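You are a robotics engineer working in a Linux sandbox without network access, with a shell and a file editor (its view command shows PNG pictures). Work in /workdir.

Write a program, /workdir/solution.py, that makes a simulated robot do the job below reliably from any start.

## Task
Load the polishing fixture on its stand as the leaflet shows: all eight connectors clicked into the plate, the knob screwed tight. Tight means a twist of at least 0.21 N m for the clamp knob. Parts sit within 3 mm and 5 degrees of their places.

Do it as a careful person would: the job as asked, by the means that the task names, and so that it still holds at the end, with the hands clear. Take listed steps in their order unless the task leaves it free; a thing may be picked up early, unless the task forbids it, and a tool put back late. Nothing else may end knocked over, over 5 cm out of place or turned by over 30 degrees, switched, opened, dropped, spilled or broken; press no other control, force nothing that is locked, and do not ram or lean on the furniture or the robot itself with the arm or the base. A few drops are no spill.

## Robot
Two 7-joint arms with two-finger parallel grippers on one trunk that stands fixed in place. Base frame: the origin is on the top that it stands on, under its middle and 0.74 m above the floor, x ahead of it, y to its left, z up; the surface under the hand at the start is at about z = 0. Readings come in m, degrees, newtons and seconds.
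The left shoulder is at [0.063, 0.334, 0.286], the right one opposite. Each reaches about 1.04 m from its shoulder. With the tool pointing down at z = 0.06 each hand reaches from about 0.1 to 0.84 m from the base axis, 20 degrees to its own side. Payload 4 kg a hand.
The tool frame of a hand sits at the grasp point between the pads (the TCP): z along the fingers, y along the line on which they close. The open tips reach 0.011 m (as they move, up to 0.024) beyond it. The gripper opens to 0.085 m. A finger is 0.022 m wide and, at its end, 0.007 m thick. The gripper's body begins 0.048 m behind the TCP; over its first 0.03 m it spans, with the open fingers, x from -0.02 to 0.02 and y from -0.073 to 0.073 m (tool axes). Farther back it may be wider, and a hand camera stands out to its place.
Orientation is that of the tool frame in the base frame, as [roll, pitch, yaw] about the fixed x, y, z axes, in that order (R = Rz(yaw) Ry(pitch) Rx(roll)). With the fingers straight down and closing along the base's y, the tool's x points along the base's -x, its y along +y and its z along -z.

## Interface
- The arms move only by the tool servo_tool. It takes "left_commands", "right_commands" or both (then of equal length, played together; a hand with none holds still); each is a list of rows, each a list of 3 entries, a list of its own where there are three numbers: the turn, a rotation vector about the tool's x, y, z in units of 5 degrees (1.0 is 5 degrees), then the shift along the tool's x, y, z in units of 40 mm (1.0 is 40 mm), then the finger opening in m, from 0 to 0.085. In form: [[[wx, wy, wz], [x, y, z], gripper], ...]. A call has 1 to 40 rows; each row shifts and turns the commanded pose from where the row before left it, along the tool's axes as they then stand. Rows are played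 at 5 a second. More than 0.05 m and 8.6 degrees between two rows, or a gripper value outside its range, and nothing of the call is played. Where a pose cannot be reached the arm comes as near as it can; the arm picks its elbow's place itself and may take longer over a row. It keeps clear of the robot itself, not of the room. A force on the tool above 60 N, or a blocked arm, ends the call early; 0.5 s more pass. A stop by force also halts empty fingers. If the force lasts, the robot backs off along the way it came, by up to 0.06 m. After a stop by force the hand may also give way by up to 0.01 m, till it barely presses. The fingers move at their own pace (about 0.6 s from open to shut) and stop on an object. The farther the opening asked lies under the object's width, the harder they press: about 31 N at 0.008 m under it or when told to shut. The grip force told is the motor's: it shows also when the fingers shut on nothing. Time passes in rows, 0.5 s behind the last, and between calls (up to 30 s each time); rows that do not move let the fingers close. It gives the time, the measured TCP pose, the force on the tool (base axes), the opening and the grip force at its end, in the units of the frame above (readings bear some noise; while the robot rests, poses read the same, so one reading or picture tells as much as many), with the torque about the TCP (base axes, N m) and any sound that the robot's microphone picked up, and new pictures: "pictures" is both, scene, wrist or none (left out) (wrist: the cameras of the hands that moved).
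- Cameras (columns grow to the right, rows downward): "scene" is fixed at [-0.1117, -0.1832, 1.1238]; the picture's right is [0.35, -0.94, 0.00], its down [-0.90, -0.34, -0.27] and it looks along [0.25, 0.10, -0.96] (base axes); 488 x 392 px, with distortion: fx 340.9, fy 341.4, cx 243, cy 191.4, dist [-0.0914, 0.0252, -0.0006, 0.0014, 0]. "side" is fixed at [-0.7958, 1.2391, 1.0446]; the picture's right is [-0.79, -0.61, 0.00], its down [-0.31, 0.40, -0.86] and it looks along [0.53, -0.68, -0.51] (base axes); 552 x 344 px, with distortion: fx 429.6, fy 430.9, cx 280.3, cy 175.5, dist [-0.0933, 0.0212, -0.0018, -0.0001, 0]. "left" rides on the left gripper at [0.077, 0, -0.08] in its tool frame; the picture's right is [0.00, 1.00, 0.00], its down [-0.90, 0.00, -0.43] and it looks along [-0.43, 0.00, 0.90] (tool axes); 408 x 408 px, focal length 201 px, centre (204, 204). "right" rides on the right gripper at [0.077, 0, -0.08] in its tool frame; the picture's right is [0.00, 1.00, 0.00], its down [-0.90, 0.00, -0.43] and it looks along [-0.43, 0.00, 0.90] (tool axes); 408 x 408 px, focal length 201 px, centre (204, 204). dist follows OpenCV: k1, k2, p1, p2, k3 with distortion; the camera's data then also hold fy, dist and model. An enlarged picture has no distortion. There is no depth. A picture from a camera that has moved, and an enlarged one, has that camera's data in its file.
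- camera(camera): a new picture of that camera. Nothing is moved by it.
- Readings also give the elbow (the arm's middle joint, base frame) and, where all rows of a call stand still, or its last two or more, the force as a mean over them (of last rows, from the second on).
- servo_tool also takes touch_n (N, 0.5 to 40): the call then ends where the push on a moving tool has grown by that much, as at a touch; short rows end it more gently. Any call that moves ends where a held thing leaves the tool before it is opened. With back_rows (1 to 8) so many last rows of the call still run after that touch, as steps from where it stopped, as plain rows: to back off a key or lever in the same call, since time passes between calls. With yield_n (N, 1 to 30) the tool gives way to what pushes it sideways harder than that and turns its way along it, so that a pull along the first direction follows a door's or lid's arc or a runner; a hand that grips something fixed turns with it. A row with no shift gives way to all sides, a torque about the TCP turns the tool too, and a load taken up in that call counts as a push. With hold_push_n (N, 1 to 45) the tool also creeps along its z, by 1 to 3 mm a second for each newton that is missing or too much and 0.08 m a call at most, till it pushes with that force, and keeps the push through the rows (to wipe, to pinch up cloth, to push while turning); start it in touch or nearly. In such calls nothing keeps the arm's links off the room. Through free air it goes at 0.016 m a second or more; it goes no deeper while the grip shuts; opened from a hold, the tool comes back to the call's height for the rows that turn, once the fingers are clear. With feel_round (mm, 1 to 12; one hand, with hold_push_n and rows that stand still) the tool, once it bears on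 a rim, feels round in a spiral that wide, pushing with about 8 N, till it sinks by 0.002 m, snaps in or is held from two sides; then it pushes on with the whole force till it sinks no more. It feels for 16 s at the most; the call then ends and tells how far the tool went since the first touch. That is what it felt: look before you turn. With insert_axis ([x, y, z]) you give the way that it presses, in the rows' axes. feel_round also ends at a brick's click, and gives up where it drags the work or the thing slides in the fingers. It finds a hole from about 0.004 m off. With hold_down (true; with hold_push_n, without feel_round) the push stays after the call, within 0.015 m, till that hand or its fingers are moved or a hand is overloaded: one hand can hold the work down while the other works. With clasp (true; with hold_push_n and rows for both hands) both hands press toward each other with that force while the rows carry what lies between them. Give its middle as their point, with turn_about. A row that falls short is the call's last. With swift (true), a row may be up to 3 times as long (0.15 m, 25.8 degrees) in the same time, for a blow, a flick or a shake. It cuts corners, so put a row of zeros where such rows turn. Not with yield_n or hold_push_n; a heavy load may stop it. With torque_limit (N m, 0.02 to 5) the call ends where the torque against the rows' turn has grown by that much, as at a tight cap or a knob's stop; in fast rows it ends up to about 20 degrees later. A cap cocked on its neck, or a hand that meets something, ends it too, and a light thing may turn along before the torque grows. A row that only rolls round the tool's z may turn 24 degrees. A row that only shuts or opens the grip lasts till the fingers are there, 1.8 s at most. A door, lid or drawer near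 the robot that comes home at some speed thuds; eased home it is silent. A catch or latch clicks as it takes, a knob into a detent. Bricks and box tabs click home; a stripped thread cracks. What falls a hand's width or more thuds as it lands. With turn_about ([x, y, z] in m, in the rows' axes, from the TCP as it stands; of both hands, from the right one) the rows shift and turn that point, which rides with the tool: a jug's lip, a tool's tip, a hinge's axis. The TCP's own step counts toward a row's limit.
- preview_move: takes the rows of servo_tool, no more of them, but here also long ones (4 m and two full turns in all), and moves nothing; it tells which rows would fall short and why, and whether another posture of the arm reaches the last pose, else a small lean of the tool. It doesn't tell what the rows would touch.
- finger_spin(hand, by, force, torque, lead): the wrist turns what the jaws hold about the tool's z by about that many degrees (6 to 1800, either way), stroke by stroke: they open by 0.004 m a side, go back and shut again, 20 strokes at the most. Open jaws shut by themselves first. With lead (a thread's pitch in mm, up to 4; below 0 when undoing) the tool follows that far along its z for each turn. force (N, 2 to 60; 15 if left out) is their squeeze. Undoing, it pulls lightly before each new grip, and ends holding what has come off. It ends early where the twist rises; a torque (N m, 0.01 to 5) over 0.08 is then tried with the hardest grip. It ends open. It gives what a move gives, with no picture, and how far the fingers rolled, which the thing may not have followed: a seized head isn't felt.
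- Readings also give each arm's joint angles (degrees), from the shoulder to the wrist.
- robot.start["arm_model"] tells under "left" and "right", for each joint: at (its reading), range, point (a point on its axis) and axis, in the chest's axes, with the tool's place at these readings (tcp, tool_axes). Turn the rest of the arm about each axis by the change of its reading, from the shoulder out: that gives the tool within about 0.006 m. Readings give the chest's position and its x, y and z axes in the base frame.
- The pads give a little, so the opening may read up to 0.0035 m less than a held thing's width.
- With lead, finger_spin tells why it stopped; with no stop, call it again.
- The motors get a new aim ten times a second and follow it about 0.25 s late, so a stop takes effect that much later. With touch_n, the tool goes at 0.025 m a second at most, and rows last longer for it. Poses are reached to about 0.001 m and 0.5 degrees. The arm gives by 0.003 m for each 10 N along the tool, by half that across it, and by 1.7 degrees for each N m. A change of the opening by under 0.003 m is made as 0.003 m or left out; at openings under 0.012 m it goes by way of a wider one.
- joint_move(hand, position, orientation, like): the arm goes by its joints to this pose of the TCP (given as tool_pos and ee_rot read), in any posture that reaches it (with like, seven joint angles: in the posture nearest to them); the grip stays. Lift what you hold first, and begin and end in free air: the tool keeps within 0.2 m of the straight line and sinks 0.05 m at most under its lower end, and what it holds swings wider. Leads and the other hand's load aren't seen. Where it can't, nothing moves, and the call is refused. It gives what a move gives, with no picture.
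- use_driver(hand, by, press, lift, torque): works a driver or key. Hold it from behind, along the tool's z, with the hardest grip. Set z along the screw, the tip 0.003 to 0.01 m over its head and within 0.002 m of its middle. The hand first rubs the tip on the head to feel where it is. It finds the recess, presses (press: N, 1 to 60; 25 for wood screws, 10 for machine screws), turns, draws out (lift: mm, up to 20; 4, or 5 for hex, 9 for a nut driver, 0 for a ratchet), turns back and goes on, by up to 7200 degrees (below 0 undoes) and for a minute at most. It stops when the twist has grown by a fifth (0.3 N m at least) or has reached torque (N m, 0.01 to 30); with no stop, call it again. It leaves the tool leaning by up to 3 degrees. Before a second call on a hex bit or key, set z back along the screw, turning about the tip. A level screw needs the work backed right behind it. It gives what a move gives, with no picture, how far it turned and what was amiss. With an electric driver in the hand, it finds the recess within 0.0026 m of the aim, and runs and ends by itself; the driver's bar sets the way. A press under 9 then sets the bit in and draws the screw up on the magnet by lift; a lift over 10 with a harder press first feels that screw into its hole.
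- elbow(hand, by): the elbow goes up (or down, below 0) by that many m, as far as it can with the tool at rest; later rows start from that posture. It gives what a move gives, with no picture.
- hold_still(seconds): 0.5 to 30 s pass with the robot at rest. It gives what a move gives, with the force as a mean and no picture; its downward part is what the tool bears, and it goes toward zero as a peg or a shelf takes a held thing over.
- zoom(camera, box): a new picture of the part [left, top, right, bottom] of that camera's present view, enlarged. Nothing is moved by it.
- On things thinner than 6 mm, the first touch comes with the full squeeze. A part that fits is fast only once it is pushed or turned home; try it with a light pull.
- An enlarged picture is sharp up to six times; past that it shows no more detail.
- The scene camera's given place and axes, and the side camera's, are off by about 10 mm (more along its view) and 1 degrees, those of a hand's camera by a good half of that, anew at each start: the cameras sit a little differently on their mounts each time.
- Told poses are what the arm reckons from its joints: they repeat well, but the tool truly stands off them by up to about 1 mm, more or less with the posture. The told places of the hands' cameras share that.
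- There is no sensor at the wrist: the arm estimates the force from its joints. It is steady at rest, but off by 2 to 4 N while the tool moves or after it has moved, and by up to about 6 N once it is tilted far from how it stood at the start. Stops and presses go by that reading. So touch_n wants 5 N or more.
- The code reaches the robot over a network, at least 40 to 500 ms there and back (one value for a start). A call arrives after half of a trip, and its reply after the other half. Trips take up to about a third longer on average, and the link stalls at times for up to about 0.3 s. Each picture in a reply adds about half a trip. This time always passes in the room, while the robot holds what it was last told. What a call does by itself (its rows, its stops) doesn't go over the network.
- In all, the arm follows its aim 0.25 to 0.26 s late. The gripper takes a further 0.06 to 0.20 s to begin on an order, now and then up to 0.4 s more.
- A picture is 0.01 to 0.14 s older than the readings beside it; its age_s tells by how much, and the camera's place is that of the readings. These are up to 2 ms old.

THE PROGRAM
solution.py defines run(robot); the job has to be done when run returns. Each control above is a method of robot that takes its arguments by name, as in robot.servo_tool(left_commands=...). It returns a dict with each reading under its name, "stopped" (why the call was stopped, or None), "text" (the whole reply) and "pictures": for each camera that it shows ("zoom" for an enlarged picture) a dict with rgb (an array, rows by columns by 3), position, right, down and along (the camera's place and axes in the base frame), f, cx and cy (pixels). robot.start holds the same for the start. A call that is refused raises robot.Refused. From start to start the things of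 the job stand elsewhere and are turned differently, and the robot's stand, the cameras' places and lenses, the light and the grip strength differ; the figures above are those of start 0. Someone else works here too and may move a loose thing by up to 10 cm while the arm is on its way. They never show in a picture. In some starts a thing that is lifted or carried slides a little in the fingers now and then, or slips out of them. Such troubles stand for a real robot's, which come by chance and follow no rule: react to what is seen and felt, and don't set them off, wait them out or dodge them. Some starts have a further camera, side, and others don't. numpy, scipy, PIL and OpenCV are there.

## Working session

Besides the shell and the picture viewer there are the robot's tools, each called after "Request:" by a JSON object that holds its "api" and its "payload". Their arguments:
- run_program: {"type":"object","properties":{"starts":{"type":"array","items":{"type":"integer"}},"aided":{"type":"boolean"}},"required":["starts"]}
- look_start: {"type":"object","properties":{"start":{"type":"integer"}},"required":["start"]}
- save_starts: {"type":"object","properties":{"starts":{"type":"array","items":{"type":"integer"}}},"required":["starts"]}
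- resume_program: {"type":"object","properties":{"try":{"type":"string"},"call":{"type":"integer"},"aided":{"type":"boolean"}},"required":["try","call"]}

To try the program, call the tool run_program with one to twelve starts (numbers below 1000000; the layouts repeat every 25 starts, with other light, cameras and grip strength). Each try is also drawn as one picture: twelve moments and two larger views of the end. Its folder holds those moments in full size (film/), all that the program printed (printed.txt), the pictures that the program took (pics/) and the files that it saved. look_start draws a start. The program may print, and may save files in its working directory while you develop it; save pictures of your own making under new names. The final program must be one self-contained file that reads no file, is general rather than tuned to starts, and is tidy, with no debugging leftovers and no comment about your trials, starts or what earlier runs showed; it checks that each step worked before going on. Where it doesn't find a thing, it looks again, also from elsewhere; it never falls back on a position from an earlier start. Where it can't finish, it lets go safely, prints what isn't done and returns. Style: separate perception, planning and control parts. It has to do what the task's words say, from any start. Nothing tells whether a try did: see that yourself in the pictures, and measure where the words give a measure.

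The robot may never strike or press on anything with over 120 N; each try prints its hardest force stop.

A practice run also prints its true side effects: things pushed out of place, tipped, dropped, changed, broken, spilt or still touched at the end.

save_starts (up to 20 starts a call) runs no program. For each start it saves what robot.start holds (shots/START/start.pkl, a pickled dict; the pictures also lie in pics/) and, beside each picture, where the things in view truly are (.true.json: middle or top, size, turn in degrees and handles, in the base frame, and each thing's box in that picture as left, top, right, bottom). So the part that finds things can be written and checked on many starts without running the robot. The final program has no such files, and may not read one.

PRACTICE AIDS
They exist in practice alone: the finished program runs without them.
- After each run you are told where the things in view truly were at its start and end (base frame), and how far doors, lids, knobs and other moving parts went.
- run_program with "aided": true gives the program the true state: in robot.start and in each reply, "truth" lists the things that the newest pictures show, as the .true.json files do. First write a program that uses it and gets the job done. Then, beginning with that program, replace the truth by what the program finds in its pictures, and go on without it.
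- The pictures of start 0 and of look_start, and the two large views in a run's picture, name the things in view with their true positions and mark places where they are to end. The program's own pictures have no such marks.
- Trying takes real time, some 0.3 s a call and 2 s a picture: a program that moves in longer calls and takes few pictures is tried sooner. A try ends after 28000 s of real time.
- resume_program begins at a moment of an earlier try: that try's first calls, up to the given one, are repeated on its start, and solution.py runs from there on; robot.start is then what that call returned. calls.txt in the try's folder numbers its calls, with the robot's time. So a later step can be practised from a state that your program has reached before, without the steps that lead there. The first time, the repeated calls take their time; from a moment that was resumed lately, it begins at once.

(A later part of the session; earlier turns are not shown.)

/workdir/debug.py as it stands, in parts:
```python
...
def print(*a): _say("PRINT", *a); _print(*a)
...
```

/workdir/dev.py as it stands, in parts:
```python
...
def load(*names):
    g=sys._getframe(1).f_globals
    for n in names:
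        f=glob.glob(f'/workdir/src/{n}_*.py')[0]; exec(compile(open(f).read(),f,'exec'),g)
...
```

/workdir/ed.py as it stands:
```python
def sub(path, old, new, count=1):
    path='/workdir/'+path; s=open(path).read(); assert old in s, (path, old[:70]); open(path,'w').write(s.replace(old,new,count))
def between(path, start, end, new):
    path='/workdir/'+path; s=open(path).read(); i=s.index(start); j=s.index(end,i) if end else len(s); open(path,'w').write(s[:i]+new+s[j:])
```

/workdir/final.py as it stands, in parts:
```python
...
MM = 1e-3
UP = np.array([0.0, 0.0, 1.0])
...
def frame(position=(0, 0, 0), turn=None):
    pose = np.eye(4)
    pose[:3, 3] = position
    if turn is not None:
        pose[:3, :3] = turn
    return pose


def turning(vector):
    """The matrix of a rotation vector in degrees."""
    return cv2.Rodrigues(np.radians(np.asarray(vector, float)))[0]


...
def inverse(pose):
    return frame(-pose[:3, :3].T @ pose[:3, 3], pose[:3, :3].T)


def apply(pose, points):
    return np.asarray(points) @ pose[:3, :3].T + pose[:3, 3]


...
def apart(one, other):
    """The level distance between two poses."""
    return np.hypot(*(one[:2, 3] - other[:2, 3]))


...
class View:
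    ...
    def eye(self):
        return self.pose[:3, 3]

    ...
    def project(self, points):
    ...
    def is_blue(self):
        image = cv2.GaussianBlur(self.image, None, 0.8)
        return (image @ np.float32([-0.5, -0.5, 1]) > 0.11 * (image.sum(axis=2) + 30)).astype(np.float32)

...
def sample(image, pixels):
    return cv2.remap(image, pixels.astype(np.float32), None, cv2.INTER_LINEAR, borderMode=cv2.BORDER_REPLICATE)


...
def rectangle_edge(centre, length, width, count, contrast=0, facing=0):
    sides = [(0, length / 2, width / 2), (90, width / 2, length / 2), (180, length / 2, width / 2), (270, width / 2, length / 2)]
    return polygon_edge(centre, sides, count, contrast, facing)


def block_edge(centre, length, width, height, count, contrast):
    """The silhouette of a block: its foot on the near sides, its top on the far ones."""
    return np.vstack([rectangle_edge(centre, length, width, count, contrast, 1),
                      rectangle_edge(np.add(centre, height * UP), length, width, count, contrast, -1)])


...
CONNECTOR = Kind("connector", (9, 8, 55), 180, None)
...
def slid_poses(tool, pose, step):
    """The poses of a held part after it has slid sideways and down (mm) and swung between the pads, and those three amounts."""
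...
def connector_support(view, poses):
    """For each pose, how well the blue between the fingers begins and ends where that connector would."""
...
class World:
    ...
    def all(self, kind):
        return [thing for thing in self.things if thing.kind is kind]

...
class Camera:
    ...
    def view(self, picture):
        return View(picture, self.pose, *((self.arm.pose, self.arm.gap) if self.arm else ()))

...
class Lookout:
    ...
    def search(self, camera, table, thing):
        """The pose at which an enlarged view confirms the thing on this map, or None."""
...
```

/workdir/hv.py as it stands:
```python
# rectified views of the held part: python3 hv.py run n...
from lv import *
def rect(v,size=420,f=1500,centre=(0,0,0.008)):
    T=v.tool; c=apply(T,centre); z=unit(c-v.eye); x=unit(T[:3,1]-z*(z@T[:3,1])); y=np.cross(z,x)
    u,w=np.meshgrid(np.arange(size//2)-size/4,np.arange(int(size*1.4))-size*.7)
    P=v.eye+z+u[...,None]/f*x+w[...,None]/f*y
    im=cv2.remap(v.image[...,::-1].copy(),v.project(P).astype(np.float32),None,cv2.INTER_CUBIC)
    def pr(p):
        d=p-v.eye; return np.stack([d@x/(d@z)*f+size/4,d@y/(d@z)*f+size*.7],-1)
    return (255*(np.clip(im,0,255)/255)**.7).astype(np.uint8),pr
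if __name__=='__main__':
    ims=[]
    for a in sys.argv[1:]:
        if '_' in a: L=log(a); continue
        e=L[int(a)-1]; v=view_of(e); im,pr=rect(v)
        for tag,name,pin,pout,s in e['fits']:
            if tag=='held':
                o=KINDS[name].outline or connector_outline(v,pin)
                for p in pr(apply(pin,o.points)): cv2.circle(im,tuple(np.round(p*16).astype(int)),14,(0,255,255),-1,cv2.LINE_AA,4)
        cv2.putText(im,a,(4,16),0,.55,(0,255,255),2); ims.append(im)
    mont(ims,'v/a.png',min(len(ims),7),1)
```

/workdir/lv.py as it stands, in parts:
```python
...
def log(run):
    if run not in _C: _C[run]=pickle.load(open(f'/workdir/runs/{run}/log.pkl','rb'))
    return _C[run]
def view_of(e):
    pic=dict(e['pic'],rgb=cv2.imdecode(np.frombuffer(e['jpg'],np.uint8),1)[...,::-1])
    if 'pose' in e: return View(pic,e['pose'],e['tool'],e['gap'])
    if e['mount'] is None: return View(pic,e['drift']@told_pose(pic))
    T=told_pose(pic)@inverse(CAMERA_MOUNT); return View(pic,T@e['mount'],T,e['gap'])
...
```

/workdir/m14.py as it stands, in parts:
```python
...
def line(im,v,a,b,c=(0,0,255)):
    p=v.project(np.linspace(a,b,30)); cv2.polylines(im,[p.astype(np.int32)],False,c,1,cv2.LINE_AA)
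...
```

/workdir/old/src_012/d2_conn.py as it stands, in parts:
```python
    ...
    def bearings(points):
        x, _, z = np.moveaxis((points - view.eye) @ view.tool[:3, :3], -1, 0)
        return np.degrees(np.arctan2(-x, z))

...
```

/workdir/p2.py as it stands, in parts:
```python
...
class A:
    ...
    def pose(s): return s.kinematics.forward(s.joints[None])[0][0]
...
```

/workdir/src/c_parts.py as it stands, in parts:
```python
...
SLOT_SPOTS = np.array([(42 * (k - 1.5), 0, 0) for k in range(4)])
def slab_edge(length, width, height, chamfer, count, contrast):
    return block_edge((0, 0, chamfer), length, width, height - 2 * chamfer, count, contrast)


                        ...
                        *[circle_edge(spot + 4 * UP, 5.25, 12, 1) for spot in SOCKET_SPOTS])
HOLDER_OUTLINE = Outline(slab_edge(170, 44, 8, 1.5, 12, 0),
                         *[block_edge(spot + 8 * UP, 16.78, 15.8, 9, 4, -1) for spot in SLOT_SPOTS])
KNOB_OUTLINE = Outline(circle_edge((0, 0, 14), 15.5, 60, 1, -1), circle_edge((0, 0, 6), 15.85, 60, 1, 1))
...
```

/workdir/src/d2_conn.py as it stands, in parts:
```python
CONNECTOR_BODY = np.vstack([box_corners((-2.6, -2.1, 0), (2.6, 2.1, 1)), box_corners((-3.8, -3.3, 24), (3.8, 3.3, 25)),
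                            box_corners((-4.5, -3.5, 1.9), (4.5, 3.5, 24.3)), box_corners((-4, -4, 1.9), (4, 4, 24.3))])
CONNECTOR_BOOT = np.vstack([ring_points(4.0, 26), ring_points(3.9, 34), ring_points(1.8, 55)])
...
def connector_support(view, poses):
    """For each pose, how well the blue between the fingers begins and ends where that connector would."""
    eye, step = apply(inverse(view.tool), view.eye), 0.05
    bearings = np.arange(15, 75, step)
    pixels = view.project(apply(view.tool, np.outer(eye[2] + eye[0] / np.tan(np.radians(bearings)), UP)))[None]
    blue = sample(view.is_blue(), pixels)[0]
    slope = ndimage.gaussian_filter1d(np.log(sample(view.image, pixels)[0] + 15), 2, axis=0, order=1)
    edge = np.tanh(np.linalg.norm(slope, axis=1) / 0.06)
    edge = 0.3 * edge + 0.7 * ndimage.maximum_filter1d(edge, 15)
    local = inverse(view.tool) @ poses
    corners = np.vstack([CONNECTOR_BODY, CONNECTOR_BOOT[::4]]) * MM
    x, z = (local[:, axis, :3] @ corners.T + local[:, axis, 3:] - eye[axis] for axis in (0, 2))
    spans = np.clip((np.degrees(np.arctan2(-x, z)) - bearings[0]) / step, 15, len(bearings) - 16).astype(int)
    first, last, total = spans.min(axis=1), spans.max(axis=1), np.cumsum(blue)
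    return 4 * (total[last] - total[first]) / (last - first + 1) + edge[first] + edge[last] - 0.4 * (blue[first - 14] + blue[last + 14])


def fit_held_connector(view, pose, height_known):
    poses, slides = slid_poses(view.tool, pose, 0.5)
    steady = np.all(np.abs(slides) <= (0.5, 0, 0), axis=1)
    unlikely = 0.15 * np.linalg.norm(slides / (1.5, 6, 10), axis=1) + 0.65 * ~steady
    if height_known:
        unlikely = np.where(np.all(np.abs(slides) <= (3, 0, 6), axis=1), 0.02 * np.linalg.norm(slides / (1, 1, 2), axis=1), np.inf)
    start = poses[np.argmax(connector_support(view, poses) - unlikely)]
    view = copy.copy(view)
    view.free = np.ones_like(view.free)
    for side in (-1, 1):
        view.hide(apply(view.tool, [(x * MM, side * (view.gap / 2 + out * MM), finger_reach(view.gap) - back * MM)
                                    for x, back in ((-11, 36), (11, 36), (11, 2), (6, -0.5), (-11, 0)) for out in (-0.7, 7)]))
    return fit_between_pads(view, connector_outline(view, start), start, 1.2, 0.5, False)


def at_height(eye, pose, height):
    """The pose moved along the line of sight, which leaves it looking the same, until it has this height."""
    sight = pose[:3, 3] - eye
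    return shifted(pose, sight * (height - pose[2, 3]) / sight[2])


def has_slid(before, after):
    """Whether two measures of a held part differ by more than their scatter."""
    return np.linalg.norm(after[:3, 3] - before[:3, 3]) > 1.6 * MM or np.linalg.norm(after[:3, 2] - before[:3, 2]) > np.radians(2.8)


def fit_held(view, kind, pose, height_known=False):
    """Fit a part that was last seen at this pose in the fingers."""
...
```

```bash
cd /workdir && cat > m31.py <<'E'
from ed import *
sub('src/c_parts.py','''*[block_edge(spot + 8 * UP, 16.78, 15.8, 9, 4, -1) for spot in SLOT_SPOTS])''','''*[rectangle_edge(spot + 17 * UP, 16.78, 15.8, 4, -1) for spot in SLOT_SPOTS])''')
sub('src/c_parts.py','slab_edge(170, 44, 8, 1.5, 12, 0),\n                         *','slab_edge(170, 44, 8, 1.5, 10, 0), *')
E
python3 m31.py; grep -h "PRINT" runs/016_start*/debug.txt | cut -d' ' -f3- | sort | uniq -c | sort -rn; for s in 0 1 2 3 4 6; do echo == $s; grep -E "PICK conn|held#.*conn|TOUCH.*'touch_n': 12|'touch_n': 12|feel_round|PRINT" runs/016_start$s/debug.txt | cut -c1-150 | head -60; done | head -150
```

```text
     16 PRINT Setback: the polishing plate isn't in its place.
      7 PRINT Setback: the connector has slid in the fingers.
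      2 PRINT Setback: the left arm has no free path.
      2 PRINT Setback: the connector doesn't find its socket.
      2 PRINT Setback: the connector doesn't click.
      2 PRINT Setback: a joint move was refused: it found no way there; nothing moved.
      2 PRINT Not done: the far four connectors didn't work out.
      1 PRINT Setback: the right arm has no free path.
      1 PRINT Setback: the polishing plate isn't where it was.
      1 PRINT Setback: the connector holder isn't where it was.
== 0
[43 t52] PICK connector right y0 t0 c1 [ 343.23 -120.18    7.77]
[54 t63]   held#31 connector d[-0.05 -0.02 -0.  ] r[ 0.03  0.   -0.02] s0.62/0.50 at [273.78 -43.71 144.85]
[57 t66]   held#32 connector d[ 0.57  0.23 -0.  ] r[ 0.03  0.   -0.  ] s0.58/0.52 at [273.25 -43.5   57.35]
[59 t68]   servo r {'touch_n': 12} [273.  -44.3  78.2] F[ 0.7  0.4 -2.3] g8.0 TOUCH  
[69 t78] PICK connector right y0 t0 c1 [ 326.05 -159.7     8.25]
[80 t92]   held#37 connector d[0.17 0.   0.  ] r[ 0.09  0.   -0.02] s0.64/0.54 at [273.01  46.43 144.3 ]
[83 t94]   held#38 connector d[ 0.17 -0.01 -0.  ] r[-0.03 -0.    0.  ] s0.64/0.54 at [274.65  42.41  56.9 ]
[85 t96]   servo r {'touch_n': 12} [273.9  43.   79. ] F[2.4 0.2 0.2] g8.0 TOUCH  
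[95 t106] PICK connector right y270 t0 c4 [ 309.95 -199.01    8.2 ]
[106 t121]   held#43 connector d[-0.24 -0.02  0.  ] r[ 0.09  0.   -0.03] s0.60/0.44 at [298.71  17.25 144.4 ]
[109 t123]   held#44 connector d[ 0.1  -0.06 -0.  ] r[-0.07 -0.    0.03] s0.62/0.46 at [299.41  17.11  58.  ]
[111 t126]   servo r {'touch_n': 12} [300.2  17.1  78.1] F[ 0.2  2.7 -3.6] g8.8 TOUCH  
[119 t134] PICK connector right y270 t-15 c0 [ 294.55 -237.94    7.9 ]
[130 t147]   held#49 connector d[ 0.33  0.02 -0.09] r[-0.06  0.   -0.01] s0.70/0.64 at [298.42 -19.01 144.28]
[133 t149]   held#50 connector d[-0.17  0.05  0.04] r[-0.19  0.    0.02] s0.73/0.64 at [297.74 -19.96  57.78]
[135 t152]   servo r {'touch_n': 12} [299.6 -19.8  79.9] F[-0.6  1.8 -1.9] g8.8 TOUCH  
[143 t160] PICK connector right y0 t0 c3 [ 214.07 -130.61    7.75]
[154 t175]   held#55 connector d[-0.05 -0.03 -0.  ] r[-0.05  0.    0.02] s0.62/0.51 at [235.23 -44.71 144.49]
[157 t177]   held#56 connector d[0.31 0.1  0.  ] r[ 0.   -0.    0.01] s0.62/0.52 at [236.31 -43.98  57.99]
[159 t180]   servo r {'touch_n': 12} [235.8 -44.4  77.6] F[ 1.3  1.3 -1.6] g8.0 TOUCH  
[166 t187] PICK connector right y0 t-15 c5 [ 218.57 -214.54    8.09]
[177 t200]   held#61 connector d[-0.14  0.01  0.04] r[ 0.04 -0.    0.01] s0.72/0.67 at [237.66  43.72 144.4 ]
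[180 t202]   held#62 connector d[-0.03  0.    0.01] r[-0.1   0.    0.05] s0.71/0.65 at [237.33  43.42  57.41]
[182 t205]   servo r {'touch_n': 12} [237.3  45.   79.4] F[ 2.3  1.5 -2.6] g8.0 TOUCH  
[190 t212] PICK connector right y270 t-15 c0 [ 216.24 -172.84    7.81]
[201 t229]   held#67 connector d[ 0.09  0.04 -0.03] r[-0.15 -0.    0.  ] s0.73/0.64 at [210.76  18.63 144.35]
[204 t231]   held#68 connector d[-0.09 -0.05  0.02] r[-0.07  0.   -0.  ] s0.73/0.64 at [211.16  18.65  57.55]
[206 t234]   servo r {'touch_n': 12} [210.6  18.7  79.8] F[ 2.1  2.4 -3.7] g8.8 TOUCH  
[214 t242] PICK connector left y270 t0 c0 [ 220.94 -256.39    7.75]
[228 t267]   held#73 connector d[ 0.14 -0.01  0.  ] r[ 0.04  0.   -0.01] s0.60/0.47 at [210.09 -17.63 146.13]
[231 t269]   held#74 connector d[0.18 0.03 0.  ] r[ 0.05 -0.   -0.02] s0.60/0.47 at [210.91 -17.72  57.23]
[233 t272]   servo l {'touch_n': 12} [211.1 -17.9  75.9] F[ 0.1 -2.5 -0.7] g8.8 TOUCH  
== 1
[29 t26] PRINT Setback: the polishing plate isn't where it was.
[51 t49] PICK connector right y90 t15 c2 [ 239.3  -182.61    8.3 ]
[62 t63]   held#35 connector d[ 0.33 -0.    0.09] r[ 0.  0. -0.] s0.58/0.35 at [299.03 -17.03 144.49]
[65 t65]   held#36 connector d[ 0.1  -0.    0.03] r[ 0.01  0.   -0.  ] s0.58/0.37 at [299.28 -17.41  57.3 ]
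[67 t68]   servo r {'touch_n': 12} [300.4 -17.6  79.6] F[ 1.2  2.3 -0.2] g9.0 TOUCH  
[76 t77] PICK connector right y90 t15 c6 [ 225.35 -222.61    7.69]
[87 t91]   held#41 connector d[-0.6   0.    2.94] r[ 0.01 -0.   -0.  ] s0.52/0.40 at [298.51  19.8  141.85]
[87 t91] PRINT Setback: the connector has slid in the fingers.
[88 t91]   held#42 connector d[0.05 0.28 0.01] r[0.06 0.   0.02] s0.58/0.44 at [298.46  20.08 141.85]
[91 t93]   held#43 connector d[ 0.19 -0.27  0.05] r[-0.11 -0.   -0.04] s0.64/0.48 at [299.07  18.86  57.76]
[95 t97]   held#44 connector d[-0.02 -0.   -0.  ] r[ 0.04 -0.   -0.01] s0.50/0.38 at [298.04  22.21  55.59]
[97 t100]   servo r {'touch_n': 12} [301.2  18.4  79.3] F[ 0.1  0.  -3.9] g9.0 TOUCH  
[105 t108] PICK connector left y180 t0 c0 [ 211.2  -262.16    7.85]
[120 t137]   held#49 connector d[-0.14  0.11 -0.  ] r[0.03 0.   0.  ] s0.50/0.50 at [272.79 -44.47 145.27]
[123 t139]   held#50 connector d[ 0.47 -0.06  0.  ] r[-0.03  0.    0.02] s0.58/0.50 at [273.15 -44.94  56.57]
[125 t142]   servo l {'touch_n': 12} [272.8 -43.8  78.3] F[0.3 0.6 0.6] g8.2 TOUCH  
[132 t150] PRINT Setback: the connector doesn't click.
[134 t151]   held#51 connector d[-1.    0.12 -0.  ] r[ 0.05  0.   -0.01] s0.50/0.46 at [273.33  45.16 144.97]
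[134 t151] PRINT Setback: the polishing plate isn't in its place.
[136 t153]   held#52 connector d[ 2.61 -0.31 -3.57] r[ 0.07  6.   -0.05] s0.46/0.44 at [272.92 -47.72 148.74]
[136 t153] PRINT Setback: the polishing plate isn't in its place.
[138 t154]   held#53 connector d[ 0.15  0.16 -0.02] r[ 0.12  0.   -0.05] s0.50/0.44 at [272.83 -44.99 144.72]
[138 t154] PRINT Setback: the polishing plate isn't in its place.
[139 t154]   held#54 connector d[-0.08  0.01  0.01] r[ 0.11  0.   -0.05] s0.50/0.44 at [272.82 -44.91 144.72]
[139 t154] PRINT Setback: the polishing plate isn't in its place.
[140 t154]   held#55 connector d[ 0.05  0.08 -0.01] r[ 0.07  0.   -0.02] s0.50/0.44 at [272.73 -44.96 144.72]
[140 t154] PRINT Setback: the polishing plate isn't in its place.
[141 t154]   held#56 connector d[-0.03 -0.03  0.  ] r[ 0.11  0.   -0.05] s0.50/0.44 at [272.76 -44.92 144.72]
[141 t154] PRINT Setback: the polishing plate isn't in its place.
[142 t154]   held#57 connector d[ 0.02 -0.05 -0.  ] r[ 0.11  0.   -0.04] s0.50/0.44 at [272.81 -44.94 144.72]
[142 t154] PRINT Setback: the polishing plate isn't in its place.
[143 t154]   held#58 connector d[ 0.01  0.03 -0.  ] r[ 0.07  0.   -0.03] s0.50/0.44 at [272.78 -44.95 144.72]
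[143 t154] PRINT Setback: the polishing plate isn't in its place.
[143 t154] PRINT Not done: the far four connectors didn't work out.
== 2
[37 t42] PICK connector right y180 t0 c0 [ 444.39 -406.22    8.18]
[50 t67]   held#27 connector d[ 0.33 -0.09 -0.  ] r[ 0.04  0.   -0.01] s0.62/0.50 at [ 295.34 -262.02  145.07]
[53 t70]   held#28 connector d[ 0.14  0.01 -0.  ] r[ 0.03  0.   -0.01] s0.62/0.50 at [ 295.13 -262.72   57.57]
[55 t73]   servo r {'touch_n': 12} [ 295.5 -262.9   78. ] F[ 0.  -0.9 -2.1] g7.9 TOUCH  
[62 t81] PICK connector right y90 t0 c0 [ 483.34 -419.03    7.97]
[73 t99]   held#33 connector d[0.06 0.02 0.  ] r[-0.01  0.   -0.02] s0.63/0.47 at [ 270.54 -199.58  145.53]
[76 t102]   held#34 connector d[ 0.08  0.05 -0.  ] r[-0.08 -0.    0.03] s0.60/0.45 at [ 268.78 -199.71   58.12]
[78 t105]   servo r {'touch_n': 12} [ 269.7 -199.9   78.4] F[-0.5 -1.7 -1.9] g8.9 TOUCH  
[86 t114] PICK connector right y270 t0 c5 [ 364.43 -378.54    7.92]
[97 t130]   held#39 connector d[ 0.21 -0.02  0.  ] r[-0.02 -0.    0.01] s0.63/0.47 at [ 295.12 -225.75  145.34]
[100 t133]   held#40 connector d[ 0.1  -0.05  0.  ] r[-0.03 -0.    0.  ] s0.59/0.48 at [ 294.65 -226.44   57.14]
[102 t136]   servo r {'touch_n': 12} [ 294.8 -226.1   76.9] F[ 0.6 -0.7 -1.9] g8.9 TOUCH  
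[108 t142] PICK connector right y180 t-30 c0 [ 403.9  -392.08    7.54]
[119 t158]   held#45 connector d[-0.54  0.04  0.31] r[ 0.11  0.   -0.05] s0.75/0.66 at [ 231.87 -201.44  145.17]
[122 t161]   held#46 connector d[-0.07  0.03  0.04] r[-0.09 -0.    0.05] s0.63/0.60 at [ 232.34 -200.69   58.18]
[124 t164]   servo r {'touch_n': 12} [ 227.  -194.7   85.3] F[-0.1 -2.5  1.8] g7.9 TOUCH  
[125 t170]   servo r {'hold_push_n': 12, 'feel_round': 4} [ 227.3 -195.8   78.3] F[ 1.2 -1.4  1.2] g7.9 it sank and bears again, or is held from two s
[131 t176] PICK connector right y180 t-15 c0 [ 261.38 -399.84    7.89]
[142 t192]   held#51 connector d[ 1.27  0.04 -0.35] r[-0.   -0.    0.04] s0.72/0.67 at [ 269.84 -289.31  145.  ]
[145 t194]   held#52 connector d[-0.16  0.02  0.04] r[-0.02  0.    0.02] s0.72/0.67 at [ 269.21 -288.4    58.1 ]
[147 t198]   servo r {'touch_n': 12} [ 268.6 -287.8   74.9] F[-0.4 -1.6  1.7] g7.9 TOUCH ['heard: snap'] 
[151 t202] PICK connector left y90 t15 c1 [ 183.33 -363.87    7.6 ]
[162 t223] PRINT Setback: the left arm has no free path.
[162 t223] PRINT Setback: the left arm has no free path.
[165 t243]   held#57 connector d[-0.13  0.34 -0.03] r[0.17 0.   0.05] s0.64/0.41 at [ 232.31 -288.95  144.73]
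[168 t246]   held#58 connector d[ 0.22 -0.54  0.06] r[-0.14 -0.   -0.07] s0.65/0.45 at [ 231.84 -288.06   57.53]
[170 t249]   servo l {'touch_n': 12} [ 231.6 -289.    77.5] F[-0.3 -0.2 -1.9] g8.9 TOUCH  
[177 t258] PICK connector right y0 t45 c2 [ 222.36 -382.33    8.23]
[192 t294]   held#63 connector d[0.13 0.   0.13] r[-0.01 -0.    0.02] s0.64/0.27 at [ 206.65 -226.34  144.48]
[195 t296]   held#64 connector d[ 3.08  0.27 -1.3 ] r[0.04 3.   0.03] s0.80/0.31 at [ 205.94 -227.52   60.41]
[196 t299] PRINT Setback: the connector has slid in the fingers.
[198 t300]   held#65 connector d[-0.07  0.21 -0.06] r[ 0.03  0.   -0.02] s0.71/0.28 at [ 206.21 -225.41  144.7 ]
[201 t302]   held#66 connector d[ 0.06 -0.    0.05] r[ 0.02  0.   -0.03] s0.75/0.26 at [ 206.13 -226.4    57.22]
[205 t306]   held#67 connector d[1.33 0.   1.14] r[-0.   1.5  0. ] s0.50/0.27 at [ 204.88 -230.93   54.68]
[207 t309]   servo r {'touch_n': 12} [ 196.  -216.    84.2] F[ 1.4 -0.5  1.7] g7.9 TOUCH  
[208 t326]   servo r {'hold_push_n': 12, 'feel_round': 4} [ 199.3 -217.1   82. ] F[1.4 2.  7.2] g7.9  ['the right tool went since the first touch: [0.
[209 t328] PRINT Setback: the connector doesn't find its socket.
[210 t328]   held#68 connector d[ 0.9   0.05 -3.81] r[ 0.   -9.    0.01] s0.56/0.34 at [ 206.84 -226.05  142.83]
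[210 t328] PRINT Setback: the connector has slid in the fingers.
[212 t331]   held#69 connector d[-0.04 -0.   -0.04] r[-0.01 -0.    0.04] s0.59/0.36 at [ 206.16 -224.52  144.44]
[215 t333]   held#70 connector d[0.04 0.   0.05] r[-0.   -0.    0.01] s0.56/0.36 at [ 206.01 -224.56   57.14]
[219 t337]   held#71 connector d[-0.14 -0.    0.02] r[-0.   -1.5   0.02] s0.59/0.37 at [ 203.34 -228.61   55.35]
[221 t340]   servo r {'touch_n': 12} [ 192.6 -210.4   80.8] F[-1.  -1.7  3.7] g7.9 TOUCH  
[222 t358]   servo r {'hold_push_n': 12, 'feel_round': 4} [ 183.4 -206.    76.2] F[ 1.5 -4.2  9.6] g7.9  ['the right tool went since the first touch: 
[223 t359] PRINT Setback: the connector doesn't find its socket.
[225 t362]   held#72 connector d[-10.68  -0.01  -6.48] r[  0.04 -21.    -0.09] s0.53/0.33 at [ 308.32 -131.59  140.74]
[225 t362] PRINT Setback: the connector has slid in the fingers.
[229 t369]   held#73 connector d[0.02 0.   0.05] r[ 0.01  0.   -0.08] s0.53/0.35 at [ 148.21 -131.39  144.68]
[232 t372]   held#74 connector d[0.   0.   0.01] r[ 0.01  0.   -0.06] s0.53/0.35 at [ 148.89 -131.81   14.02]
[237 t379] PICK connector left y270 t0 c2 [ 148.32 -131.59    0.  ]
[254 t420]   held#79 connector d[-0.34 -0.17 -0.  ] r[ 0.02  0.   -0.01] s0.55/0.51 at [ 205.62 -261.65  145.  ]
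[257 t422]   held#80 connector d[0.54 0.01 0.  ] r[0.02 0.   0.01] s0.66/0.52 at [ 206.22 -260.68   57.  ]
[259 t426]   servo l {'touch_n': 12} [ 206.  -261.3   80.3] F[-1.4  0.6  0.6] g8.9 TOUCH  
[269 t436] PICK connector right y0 t45 c2 [ 297.91 -417.66    7.78]
[285 t473]   held#85 connector d[-0.05  0.35 -0.05] r[0.02 0.   0.01] s0.62/0.31 at [ 206.47 -223.37  144.81]
[288 t475]   held#86 connector d[0. 0. 0.] r[-0.   -0.    0.01] s0.64/0.28 at [ 205.88 -225.16   57.85]
[290 t479]   servo r {'touch_n': 12} [ 197.1 -215.6   71.7] F[ 0.9 -1.8  3.4] g7.9 TOUCH ['heard: snap'] 
[305 t500] PRINT Setback: a joint move was refused: it found no way there; nothing moved.
[305 t500] PRINT Setback: the right arm has no free path.
[306 t500] PRINT Setback: a joint move was refused: it found no way there; nothing moved.
== 3
[38 t47] PICK connector right y0 t0 c1 [ 324.19 -125.52    7.86]
[49 t63]   held#28 connector d[-0.29 -0.1  -0.  ] r[ 0.    0.   -0.01] s0.62/0.50 at [273.77 -43.72 145.04]
[52 t65]   held#29 connector d[0.11 0.03 0.  ] r[ 0.02  0.   -0.  ] s0.62/0.52 at [273.3  -44.08  57.74]
[54 t69]   servo r {'touch_n': 12} [273.5 -43.9  78.5] F[-1.1  0.7  1.4] g8.1 TOUCH  
[64 t80] PICK connector right y0 t0 c1 [ 324.85 -167.86    7.84]
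[75 t95]   held#34 connector d[-0.64 -0.07  0.  ] r[-0.01  0.   -0.  ] s0.62/0.50 at [273.63  44.64 144.3 ]
[78 t98]   held#35 connector d[ 0.1   0.03 -0.  ] r[-0.01  0.    0.  ] s0.62/0.50 at [273.66  44.57  57.4 ]
[80 t101]   servo r {'touch_n': 12} [273.6  45.1  77.2] F[-0.9 -0.7 -1.7] g8.1 TOUCH  
[87 t109] PICK connector right y270 t-15 c1 [ 326.23 -209.37    8.5 ]
[98 t124]   held#40 connector d[-0. -0.  0.] r[-0.13 -0.    0.02] s0.74/0.63 at [299.3   19.54 145.09]
[101 t126]   held#41 connector d[-0.02 -0.    0.01] r[-0.07  0.   -0.  ] s0.74/0.62 at [299.83  18.84  57.39]
[103 t130]   servo r {'touch_n': 12} [300.6  18.4  78.4] F[ 0.  -0.6 -2.1] g8.7 TOUCH  
[111 t139] PICK connector right y270 t0 c1 [ 327.91 -251.9     7.29]
[122 t155]   held#46 connector d[-0.21  0.11  0.  ] r[-0.13 -0.    0.03] s0.63/0.47 at [299.03 -17.78 145.12]
[125 t158]   held#47 connector d[ 0.11 -0.02  0.  ] r[ 0.05 -0.   -0.01] s0.63/0.48 at [299.85 -18.38  57.52]
[127 t161]   servo r {'touch_n': 12} [300.1 -18.3  73.6] F[-2.2 -1.2  9.4] g8.7  ['heard: snap'] 
[131 t165] PICK connector right y0 t0 c1 [161.26 -50.15   7.62]
[142 t181]   held#52 connector d[-0.34  0.07  0.  ] r[0. 0. 0.] s0.62/0.50 at [237.18 -44.51 144.84]
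[145 t183]   held#53 connector d[ 0.01 -0.05 -0.  ] r[-0.01  0.   -0.  ] s0.62/0.52 at [237.22 -43.81  57.14]
[147 t187]   servo r {'touch_n': 12} [237.4 -44.   78.6] F[-0.5 -0.4  0.3] g8.1 TOUCH  
```

```bash
cd /workdir && cat > m32.py <<'E'
from lv import *
import re
cases=[]
for s in (0,1,2,3,4,6):
    L=log(f'016_start{s}'); fresh=0
    for l in open(f'runs/016_start{s}/debug.txt'):
        if 'PICK conn' in l: fresh=2; tilt=int(re.search(r' t(-?\d+) c',l).group(1)); place=None
        m=re.search(r'held#(\d+) connector',l)
        if 'touch_n' in l and place is not None: fresh=0
        if m and fresh:
            e=L[int(m.group(1))-1]; f=[f for f in e['fits'] if f[0]=='held'][0]
            if place is None: place=inverse(e['tool'])@f[2]
            cases.append((s,e['n'],tilt,view_of(e),e['tool']@place))
pickle.dump([(s,n,t,p) for s,n,t,v,p in cases],open('held_cases.pkl','wb'))
print(len(cases))
for s,n,t,v,p in cases:
    poses,sl=slid_poses(v.tool,p,.5); sup=connector_support(v,poses)
    st=np.all(np.abs(sl)<=(1.5,0,0),axis=1); k=np.argmax(np.where(st,sup-.1*np.abs(sl[:,0]),-9)); j=np.argmax(sup-.15*np.linalg.norm(sl/(1.5,6,10),axis=1))
    if sup[j]-sup[k]>.25 or abs(sl[k,0])>.6 or sup[k]<5.3: print(s,n,t,'steady',sl[k,0],round(sup[k],2),'best',sl[j],round(sup[j],2))
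E
time python3 m32.py
```

```text
Traceback (most recent call last):
  File "/workdir/m32.py", line 9, in <module>
    if 'touch_n' in l and place is not None: fresh=0
                          ^^^^^
NameError: name 'place' is not defined. Did you mean: 'replace'?

real	0m0.405s
user	0m0.551s
sys	0m0.056s
```

```bash
cd /workdir && sed -i 's/fresh=0$/fresh=0; place=None/;' m32.py && sed -i "s/if 'touch_n' in l and place is not None: fresh=0; place=None/if 'touch_n' in l and place is not None: fresh=0/" m32.py && time python3 m32.py
```

```text
84
0 55 0 steady 0.0 5.42 best [ 0. -5.  9.] 5.8
0 61 -15 steady 0.0 5.45 best [0.  2.5 4.5] 5.92
0 67 -15 steady 0.0 5.52 best [0.5 1.5 6. ] 5.98
1 41 15 steady 1.5 5.83 best [0. 3. 0.] 5.95
1 42 15 steady 1.5 5.84 best [0. 3. 0.] 5.96
1 43 15 steady 1.5 5.91 best [0.5 2.  0. ] 5.96
2 45 -30 steady 0.0 4.94 best [ 0.5  0.  -4.5] 5.12
2 51 -15 steady 1.0 5.95 best [0. 1. 0.] 5.98
2 52 -15 steady 1.0 5.93 best [0. 1. 0.] 5.97
2 63 45 steady -0.5 5.12 best [2.  1.  7.5] 5.61
2 64 45 steady -0.5 5.38 best [ 0.5 -1.   3. ] 5.78
2 66 45 steady -0.5 5.16 best [ 0.5 -1.   3. ] 5.72
2 85 45 steady 0.0 4.99 best [0.5 0.5 1.5] 5.48
3 58 -15 steady 0.5 5.54 best [ 0.5  4.  10.5] 5.93
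3 59 -15 steady 0.5 5.52 best [ 0.5 -4.5 15. ] 5.97
3 70 -15 steady 0.5 5.48 best [ 0.5  4.  12. ] 5.95
3 71 -15 steady 0.0 5.49 best [ 0.5 -5.  15. ] 5.98
4 41 0 steady 1.0 5.66 best [-0.5  1.5  0. ] 5.88
4 47 -15 steady 0.0 5.53 best [0.5 1.  4.5] 5.94
6 35 -15 steady 0.5 5.12 best [0.5 4.  9. ] 5.95
6 36 -15 steady 0.0 5.2 best [-0.5  0.5 -1.5] 5.39
6 39 -15 steady 0.0 5.4 best [ 0.5 -3.   7.5] 5.82
6 45 -15 steady 1.0 5.56 best [ 0.   0.5 -3. ] 5.94
6 57 0 steady 0.5 5.52 best [ 0.   1.  -1.5] 5.81
6 58 0 steady 1.0 5.87 best [0.  1.5 0. ] 5.92
6 63 -15 steady 0.0 5.39 best [ 0.5  3.5 10.5] 5.96
6 86 -15 steady 0.0 5.3 best [0.5 4.  9. ] 5.94
6 87 -15 steady -0.5 4.95 best [ 0.  -1.5  3. ] 5.97
6 88 -15 steady 0.0 5.22 best [ 2.   5.  22.5] 5.95
6 89 -15 steady -1.0 5.73 best [ 0.  -1.   1.5] 5.87
real	0m5.179s
user	0m8.661s
sys	0m0.810s
```

```bash
cd /workdir && python3 hv.py 016_start0 55 61 016_start1 41 016_start3 58 016_start6 35 87 016_start2 45
```

```text
(no output)
```

View /workdir/v/a.png

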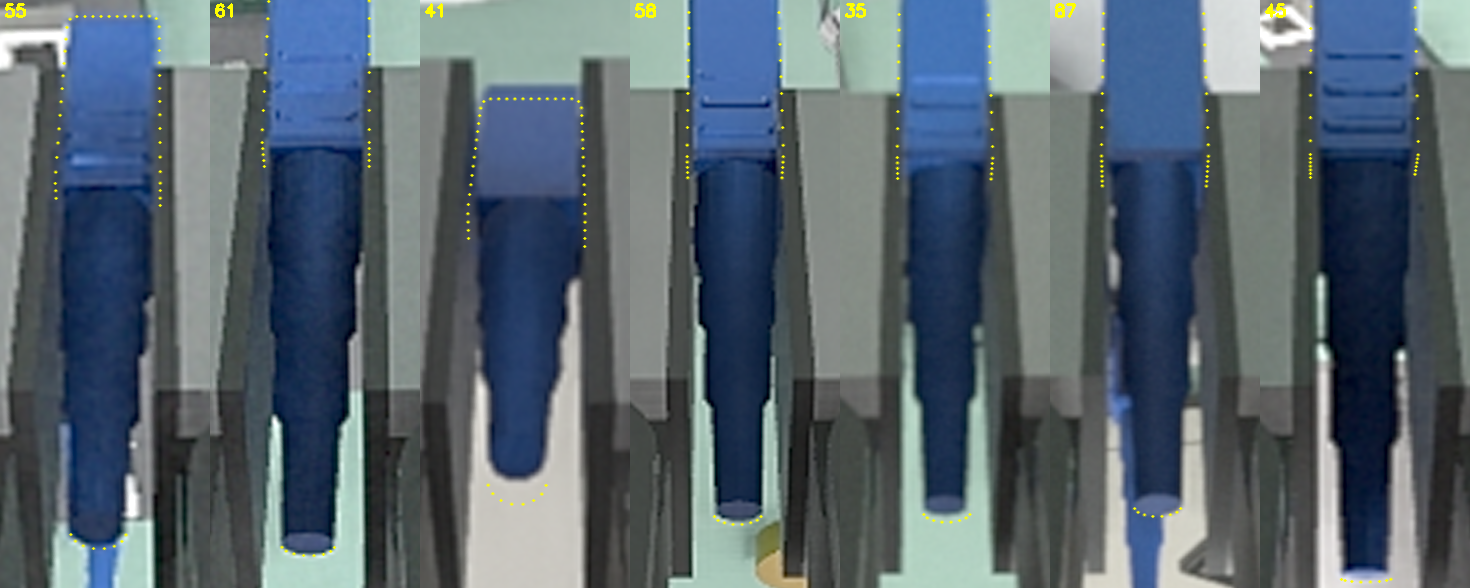

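```bash
cd /workdir && for r in 022 023; do echo == $r; cut -c1-170 runs/${r}_start4/printed.txt | head -40; done; grep -h "g[0-9.]* " runs/016_start4/debug.txt | sed -n 60,75p | cut -c1-140; python3 - <<'E'
import pickle
for s in range(20):
    d=pickle.load(open(f'/workdir/shots/{s}/start.pkl','rb'))
    if s==0: print([k for k in d])
E
```

```text
== 022
10 [-0.35  0.  ] [ 0.96 -0.46  9.2 ] [-0.07 -0.05  0.12]  [([0.204, 0.049, 0.077], 0, -90.0), ([0.223, 0.094, 0.066], 0, -90.0)]
15 [-0.58  0.  ] [ 2.23 -0.14 12.3 ] [-0.01 -0.11  0.13]  [([0.204, 0.049, 0.077], 0, -90.0), ([0.223, 0.093, 0.066], 1, -90.0)]
19 [-0.58 -0.3 ] [ 1.42 -0.27 15.8 ] [-0.03 -0.12  0.12]  [([0.204, 0.049, 0.077], 0, -90.0), ([0.223, 0.093, 0.065], 1, -90.0)]
23 [-0.47 -0.7 ] [ 1.65 -0.82 19.4 ] [-0.1  -0.14  0.16]  [([0.204, 0.049, 0.077], 0, -90.0), ([0.223, 0.093, 0.065], 1, -90.0)]
26 [-0.51 -1.4 ] [ 2.77 -0.13 19.8 ] [-0.05 -0.22  0.17]  [([0.205, 0.05, 0.078], 1, -90.0), ([0.223, 0.093, 0.064], 1, -90.0)]
29 [-0.62 -4.4 ] [ 4.27 -0.58 16.  ] [-0.11 -0.07  0.24] heard: snap [([0.204, 0.049, 0.077], 0, -90.0), ([0.223, 0.093, 0.061], 1, -90.0)]
end {'calls': 12, 't': 136.6, 'pics': 0}
== 023
50 0.0053
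46 0.0056
42 0.0056
38 0.0059
34 0.0063
30 0.0063
38 0.0059
10 [-0.72 -0.1 ] [1.22 8.4 ] 5.9  [(0.077, 0), (0.066, 1)]
15 [-0.98 -0.2 ] [ 1.12 14.  ] 5.9  [(0.077, 0), (0.066, 1)]
19 [-0.76 -0.9 ] [ 0.25 17.7 ] 5.9  [(0.077, 0), (0.065, 1)]
23 [-1.88 -1.5 ] [ 0.38 19.8 ] 5.9  [(0.078, 0), (0.065, 2)]
27 [-2.1 -2.2] [ 0.89 24.4 ] 5.9  [(0.079, 2), (0.064, 3)]
31 [-2.66 -3.2 ] [ 1.02 27.  ] 5.9  [(0.079, 2), (0.064, 4)]
35 [-3.68 -7.8 ] [ 2.01 22.1 ] 6.3 heard: snap [(0.077, 0), (0.061, 5)]
39 [-3.64 -7.8 ] [ 2.56 26.7 ] 6.3  [(0.077, 0), (0.061, 5)]
43 [-3.78 -9.6 ] [ 3.79 27.3 ] 6.3  [(0.077, 0), (0.061, 5)]
47 [ -4.11 -10.9 ] [ 6.42 27.2 ] 6.3  [(0.077, 0), (0.061, 5)]
end {'calls': 41, 't': 173.2, 'pics': 0}
[92 t131]   servo r  [223.4  95.7  78.7] F[-1.4 -1.6 15.5] g8.0   
[93 t132]   servo r  [223.6  96.2  78.1] F[-1.1 -1.2 18.3] g8.0   
[94 t133]   servo r  [223.8  97.7  76.7] F[-0.5 -0.2 20.3] g8.0   
[95 t134]   servo r  [223.2  96.1  78.5] F[0.4 3.1 2.6] g8.0   
[96 t136]   servo r  [222.4  94.1 187.9] F[-0.2  0.5 -6.2] g8.0   
[97 t136]   fit#49 polishing plate [203.63  49.21  29.92] d[-1.17  0.31 -0.08] y89.7 s0.07/0.96
[97 t136] PRINT Setback: the polishing plate isn't in its place.
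[98 t136]   fit#50 polishing plate [202.36  50.67  29.88] d[-2.45  1.76 -0.12] y90.9 s0.09/0.97
[98 t136] PRINT Setback: the polishing plate isn't in its place.
[99 t136]   fit#51 polishing plate [203.95  48.58  29.84] d[-0.86 -0.33 -0.16] y91.1 s0.05/0.95
[99 t136] PRINT Setback: the polishing plate isn't in its place.
[100 t136]   fit#52 polishing plate [203.11  50.49  29.94] d[-1.69  1.58 -0.06] y92.3 s0.07/0.95
[100 t136] PRINT Setback: the polishing plate isn't in its place.
[101 t136]   fit#53 polishing plate [202.26  50.75  29.87] d[-2.54  1.84 -0.13] y90.6 s0.08/0.96
[101 t136] PRINT Setback: the polishing plate isn't in its place.
[102 t136]   fit#54 polishing plate [202.78  50.38  29.98] d[-2.02  1.48 -0.02] y91.8 s0.06/0.95
['stopped', 'text', 't', 'left_tool_pos', 'left_ee_rot', 'left_force', 'left_torque', 'left_finger_gap', 'left_finger_force', 'left_joint angles', 'left_elbow', 'right_tool_pos', 'right_ee_rot', 'right_force', 'right_torque', 'right_finger_gap', 'right_finger_force', 'right_joint angles', 'right_elbow', 'chest position', 'chest axes', 'pictures', 'arm_model']
```

```bash
cd /workdir && cat > m31.py <<'E'
from ed import *
# --- held connector
between('src/d2_conn.py','    local = inverse(view.tool) @ poses\n','def fit_held_connector','''    local = inverse(view.tool) @ poses
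    corners = np.vstack([CONNECTOR_BODY, CONNECTOR_BOOT[::4]]) * MM
    x, z = (local[:, axis, :3] @ corners.T + local[:, axis, 3:] - eye[axis] for axis in (0, 2))
    spans = np.clip((np.degrees(np.arctan2(-x, z)) - bearings[0]) / step, 15, len(bearings) - 16).astype(int)
    first, last, total = spans.min(axis=1), spans.max(axis=1), np.cumsum(blue)
    tip_first, tip_last = np.maximum(spans[:, -4:].min(axis=1) - 8, first), np.minimum(spans[:, -4:].max(axis=1) + 8, last)
    share = (total[last] - total[first] - total[tip_last] + total[tip_first]) / (last - first - tip_last + tip_first + 1)
    return 4 * share + edge[first] + edge[last] - 0.4 * (blue[first - 14] + blue[last + 14])


''')
sub('src/d2_conn.py','''    """For each pose, how well the blue between the fingers begins and ends where that connector would."""''','''    """For each pose, how well the blue between the fingers begins and ends where that connector would.

    The top face of its boot is left out, because it may shine grey.
    """''')
sub('src/d2_conn.py','''    steady = np.all(np.abs(slides) <= (0.5, 0, 0), axis=1)
    unlikely = 0.15 * np.linalg.norm(slides / (1.5, 6, 10), axis=1) + 0.65 * ~steady''','''    steady = np.all(np.abs(slides) <= (1.5, 0, 0), axis=1)
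    unlikely = 0.15 * np.linalg.norm(slides / (1.5, 6, 10), axis=1) + 0.65 * ~steady''')
E
python3 m31.py && python3 m32.py && cat > m33.py <<'E'
from lv import *
C=pickle.load(open('held_cases.pkl','rb'))
res={}
for s,n,t,p in C:
    v=view_of(log(f'016_start{s}')[n-1]); f0=fit_held(v,CONNECTOR,p); res.setdefault('none',[]).append((has_slid(p,f0.pose),np.linalg.norm(f0.pose[:3,3]-p[:3,3])/MM))
    if has_slid(p,f0.pose): print('false',s,n,t,(f0.pose[:3,3]-p[:3,3])/MM)
    if n%2: continue
    p=f0.pose; T=v.tool
    pads=frame(apply(T,(0,0,.018)),np.column_stack([np.cross(UP,T[:3,1]),T[:3,1],-UP]))
    for name,(x,z,a) in dict(z2=(0,2,0),z4=(0,4,0),z8=(0,8,0),x2=(2,0,0),x4=(-4,0,0),a4=(0,0,4),a8=(0,0,-8),mix=(2,4,8)).items():
        prior=pads@inverse(frame((x*MM,0,z*MM),turning((0,a,0))))@inverse(pads)@p
        f=fit_held(v,CONNECTOR,prior); sl=has_slid(prior,f.pose); q=f.pose
        if sl:
            q=fit_held(v,CONNECTOR,at_height(v.eye,f.pose,p[2,3]),True).pose
        res.setdefault(name,[]).append((sl,apart(q,p)/MM,np.degrees(np.linalg.norm(q[:3,2]-p[:3,2]))))
for k,r in res.items():
    r=np.array(r,float); print(k,'flag',r[:,0].mean().round(2),'xy err',np.percentile(r[:,1],[50,90,100]),np.percentile(r[:,-1],[50,90,100]))
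E
time python3 m33.py
```

```text
84
0 55 0 steady 0.0 5.42 best [ 0. -5.  9.] 5.81
0 61 -15 steady 0.0 5.48 best [0.5 1.5 7.5] 5.96
0 67 -15 steady 0.0 5.55 best [0.5 1.5 6. ] 5.98
1 41 15 steady 1.5 5.88 best [0.5 1.5 0. ] 5.96
1 42 15 steady 1.5 5.9 best [0.5 1.5 0. ] 5.96
1 43 15 steady 1.5 5.97 best [0.5 2.  0. ] 5.97
2 45 -30 steady 0.0 4.97 best [ 0.  0. -3.] 5.08
2 51 -15 steady 1.0 5.99 best [0. 1. 0.] 5.99
2 52 -15 steady 1.0 5.98 best [0. 1. 0.] 5.98
2 63 45 steady 0.0 4.7 best [ 0.  -0.5 13.5] 5.9
2 64 45 steady 0.0 5.08 best [ 0.   0.  13.5] 5.89
2 66 45 steady -0.5 4.68 best [-0.5 -2.5 13.5] 5.88
2 85 45 steady 0.0 4.57 best [ 0.5 -1.  13.5] 5.89
2 86 45 steady 0.0 5.09 best [ 0.5 -1.  13.5] 5.84
3 58 -15 steady 0.5 5.56 best [ 0.5  4.  10.5] 5.93
3 59 -15 steady 0.5 5.52 best [ 0.5 -4.5 15. ] 5.97
3 70 -15 steady 0.5 5.48 best [ 0.5  4.  12. ] 5.95
3 71 -15 steady 0.0 5.49 best [ 0.5 -5.  15. ] 5.98
4 41 0 steady 0.0 5.57 best [ 1.  -1.5 -3. ] 5.94
4 47 -15 steady 0.0 5.53 best [0.5 1.  4.5] 5.94
6 35 -15 steady 0.5 5.17 best [0.5 4.  9. ] 5.95
6 36 -15 steady 0.0 5.28 best [ 0.   0.  -1.5] 5.39
6 39 -15 steady 0.0 5.4 best [ 0.5 -3.   7.5] 5.82
6 45 -15 steady 1.0 5.57 best [ 0.   0.5 -3. ] 5.94
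6 63 -15 steady 0.0 5.41 best [ 0.5  3.5 10.5] 5.96
6 86 -15 steady 0.0 5.35 best [0.5 4.  9. ] 5.94
6 87 -15 steady -0.5 4.95 best [ 0.  -1.5  3. ] 5.97
6 88 -15 steady 0.0 5.25 best [ 2.   5.  22.5] 5.95
6 89 -15 steady -1.0 5.73 best [ 0.  -1.   1.5] 5.87
false 2 63 45 [ 4.83 -4.35  1.48]
false 2 66 45 [ 4.44 -4.6   3.14]
false 2 85 45 [ 5.03 -5.07  1.77]
false 6 35 -15 [-0.31  4.63 -3.  ]
false 6 87 -15 [-1.77  0.02  1.78]
none flag 0.06 xy err [0.26 1.25 7.36] [0.26 1.25 7.36]
z2 flag 0.44 xy err [1.22 6.51 9.39] [ 0.18 10.49 14.96]
z4 flag 0.93 xy err [ 0.12  7.28 14.98] [ 0.21 13.47 25.3 ]
z8 flag 0.98 xy err [0.15 6.56 9.4 ] [ 1.5  11.98 14.96]
x2 flag 1.0 xy err [0.02 0.68 7.67] [ 0.14  4.5  13.47]
x4 flag 0.71 xy err [0.25 5.21 9.03] [ 0.12  7.5  13.47]
a4 flag 0.27 xy err [0.4  1.06 7.71] [ 4.    4.01 15.45]
a8 flag 0.71 xy err [0.39 4.87 9.97] [ 2.01  8.   13.97]
mix flag 0.98 xy err [0.17 6.62 9.8 ] [ 1.   11.48 17.44]
real	0m36.360s
user	1m7.901s
sys	0m4.087s
```

```bash
cd /workdir && cat > m34.py <<'E'
from lv import *
C={(s,n):(t,p) for s,n,t,p in pickle.load(open('held_cases.pkl','rb'))}
rows=[]
for key in [(0,61),(3,58),(6,35),(6,87),(2,45),(2,63),(2,85),(4,41),(1,41)]:
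    t,p=C[key]; view=view_of(log(f'016_start{key[0]}')[key[1]-1])
    eye, step = apply(inverse(view.tool), view.eye), 0.05
    bearings = np.arange(15, 75, step)
    ys=np.linspace(-7,7,70)*MM
    pts=np.outer(eye[2] + eye[0] / np.tan(np.radians(bearings)), UP)[None]+ys[:,None,None]*np.array([0,1,0])
    im=sample(view.image,view.project(apply(view.tool,pts)))[...,::-1]
    im=np.ascontiguousarray((255*(np.clip(im,0,255)/255)**.7).astype(np.uint8))
    pixels=view.project(apply(view.tool,pts[35:36])); blue=sample(view.is_blue(),pixels)[0]
    slope = ndimage.gaussian_filter1d(np.log(sample(view.image, pixels)[0] + 15), 2, axis=0, order=1)
    edge = np.tanh(np.linalg.norm(slope, axis=1) / 0.06)
    q=apply(inverse(view.tool)@p,np.vstack([CONNECTOR_BODY, CONNECTOR_BOOT[::4]])*MM)-eye
    sp=((np.degrees(np.arctan2(-q[:,0],q[:,2]))-15)/step).astype(int)
    for k in (sp.min(),sp.max()): cv2.line(im,(k,0),(k,20),(0,255,255),1)
    cv2.putText(im,str(key),(4,16),0,.5,(0,0,255),1)
    rows+=[im,np.repeat(np.repeat((blue*255).astype(np.uint8)[None,:,None],10,0),3,2),np.repeat(np.repeat((edge*255).astype(np.uint8)[None,:,None],14,0),3,2)]
cv2.imwrite('v/a.png',np.vstack(rows))
E
python3 m34.py
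```

```text
(no output)
```

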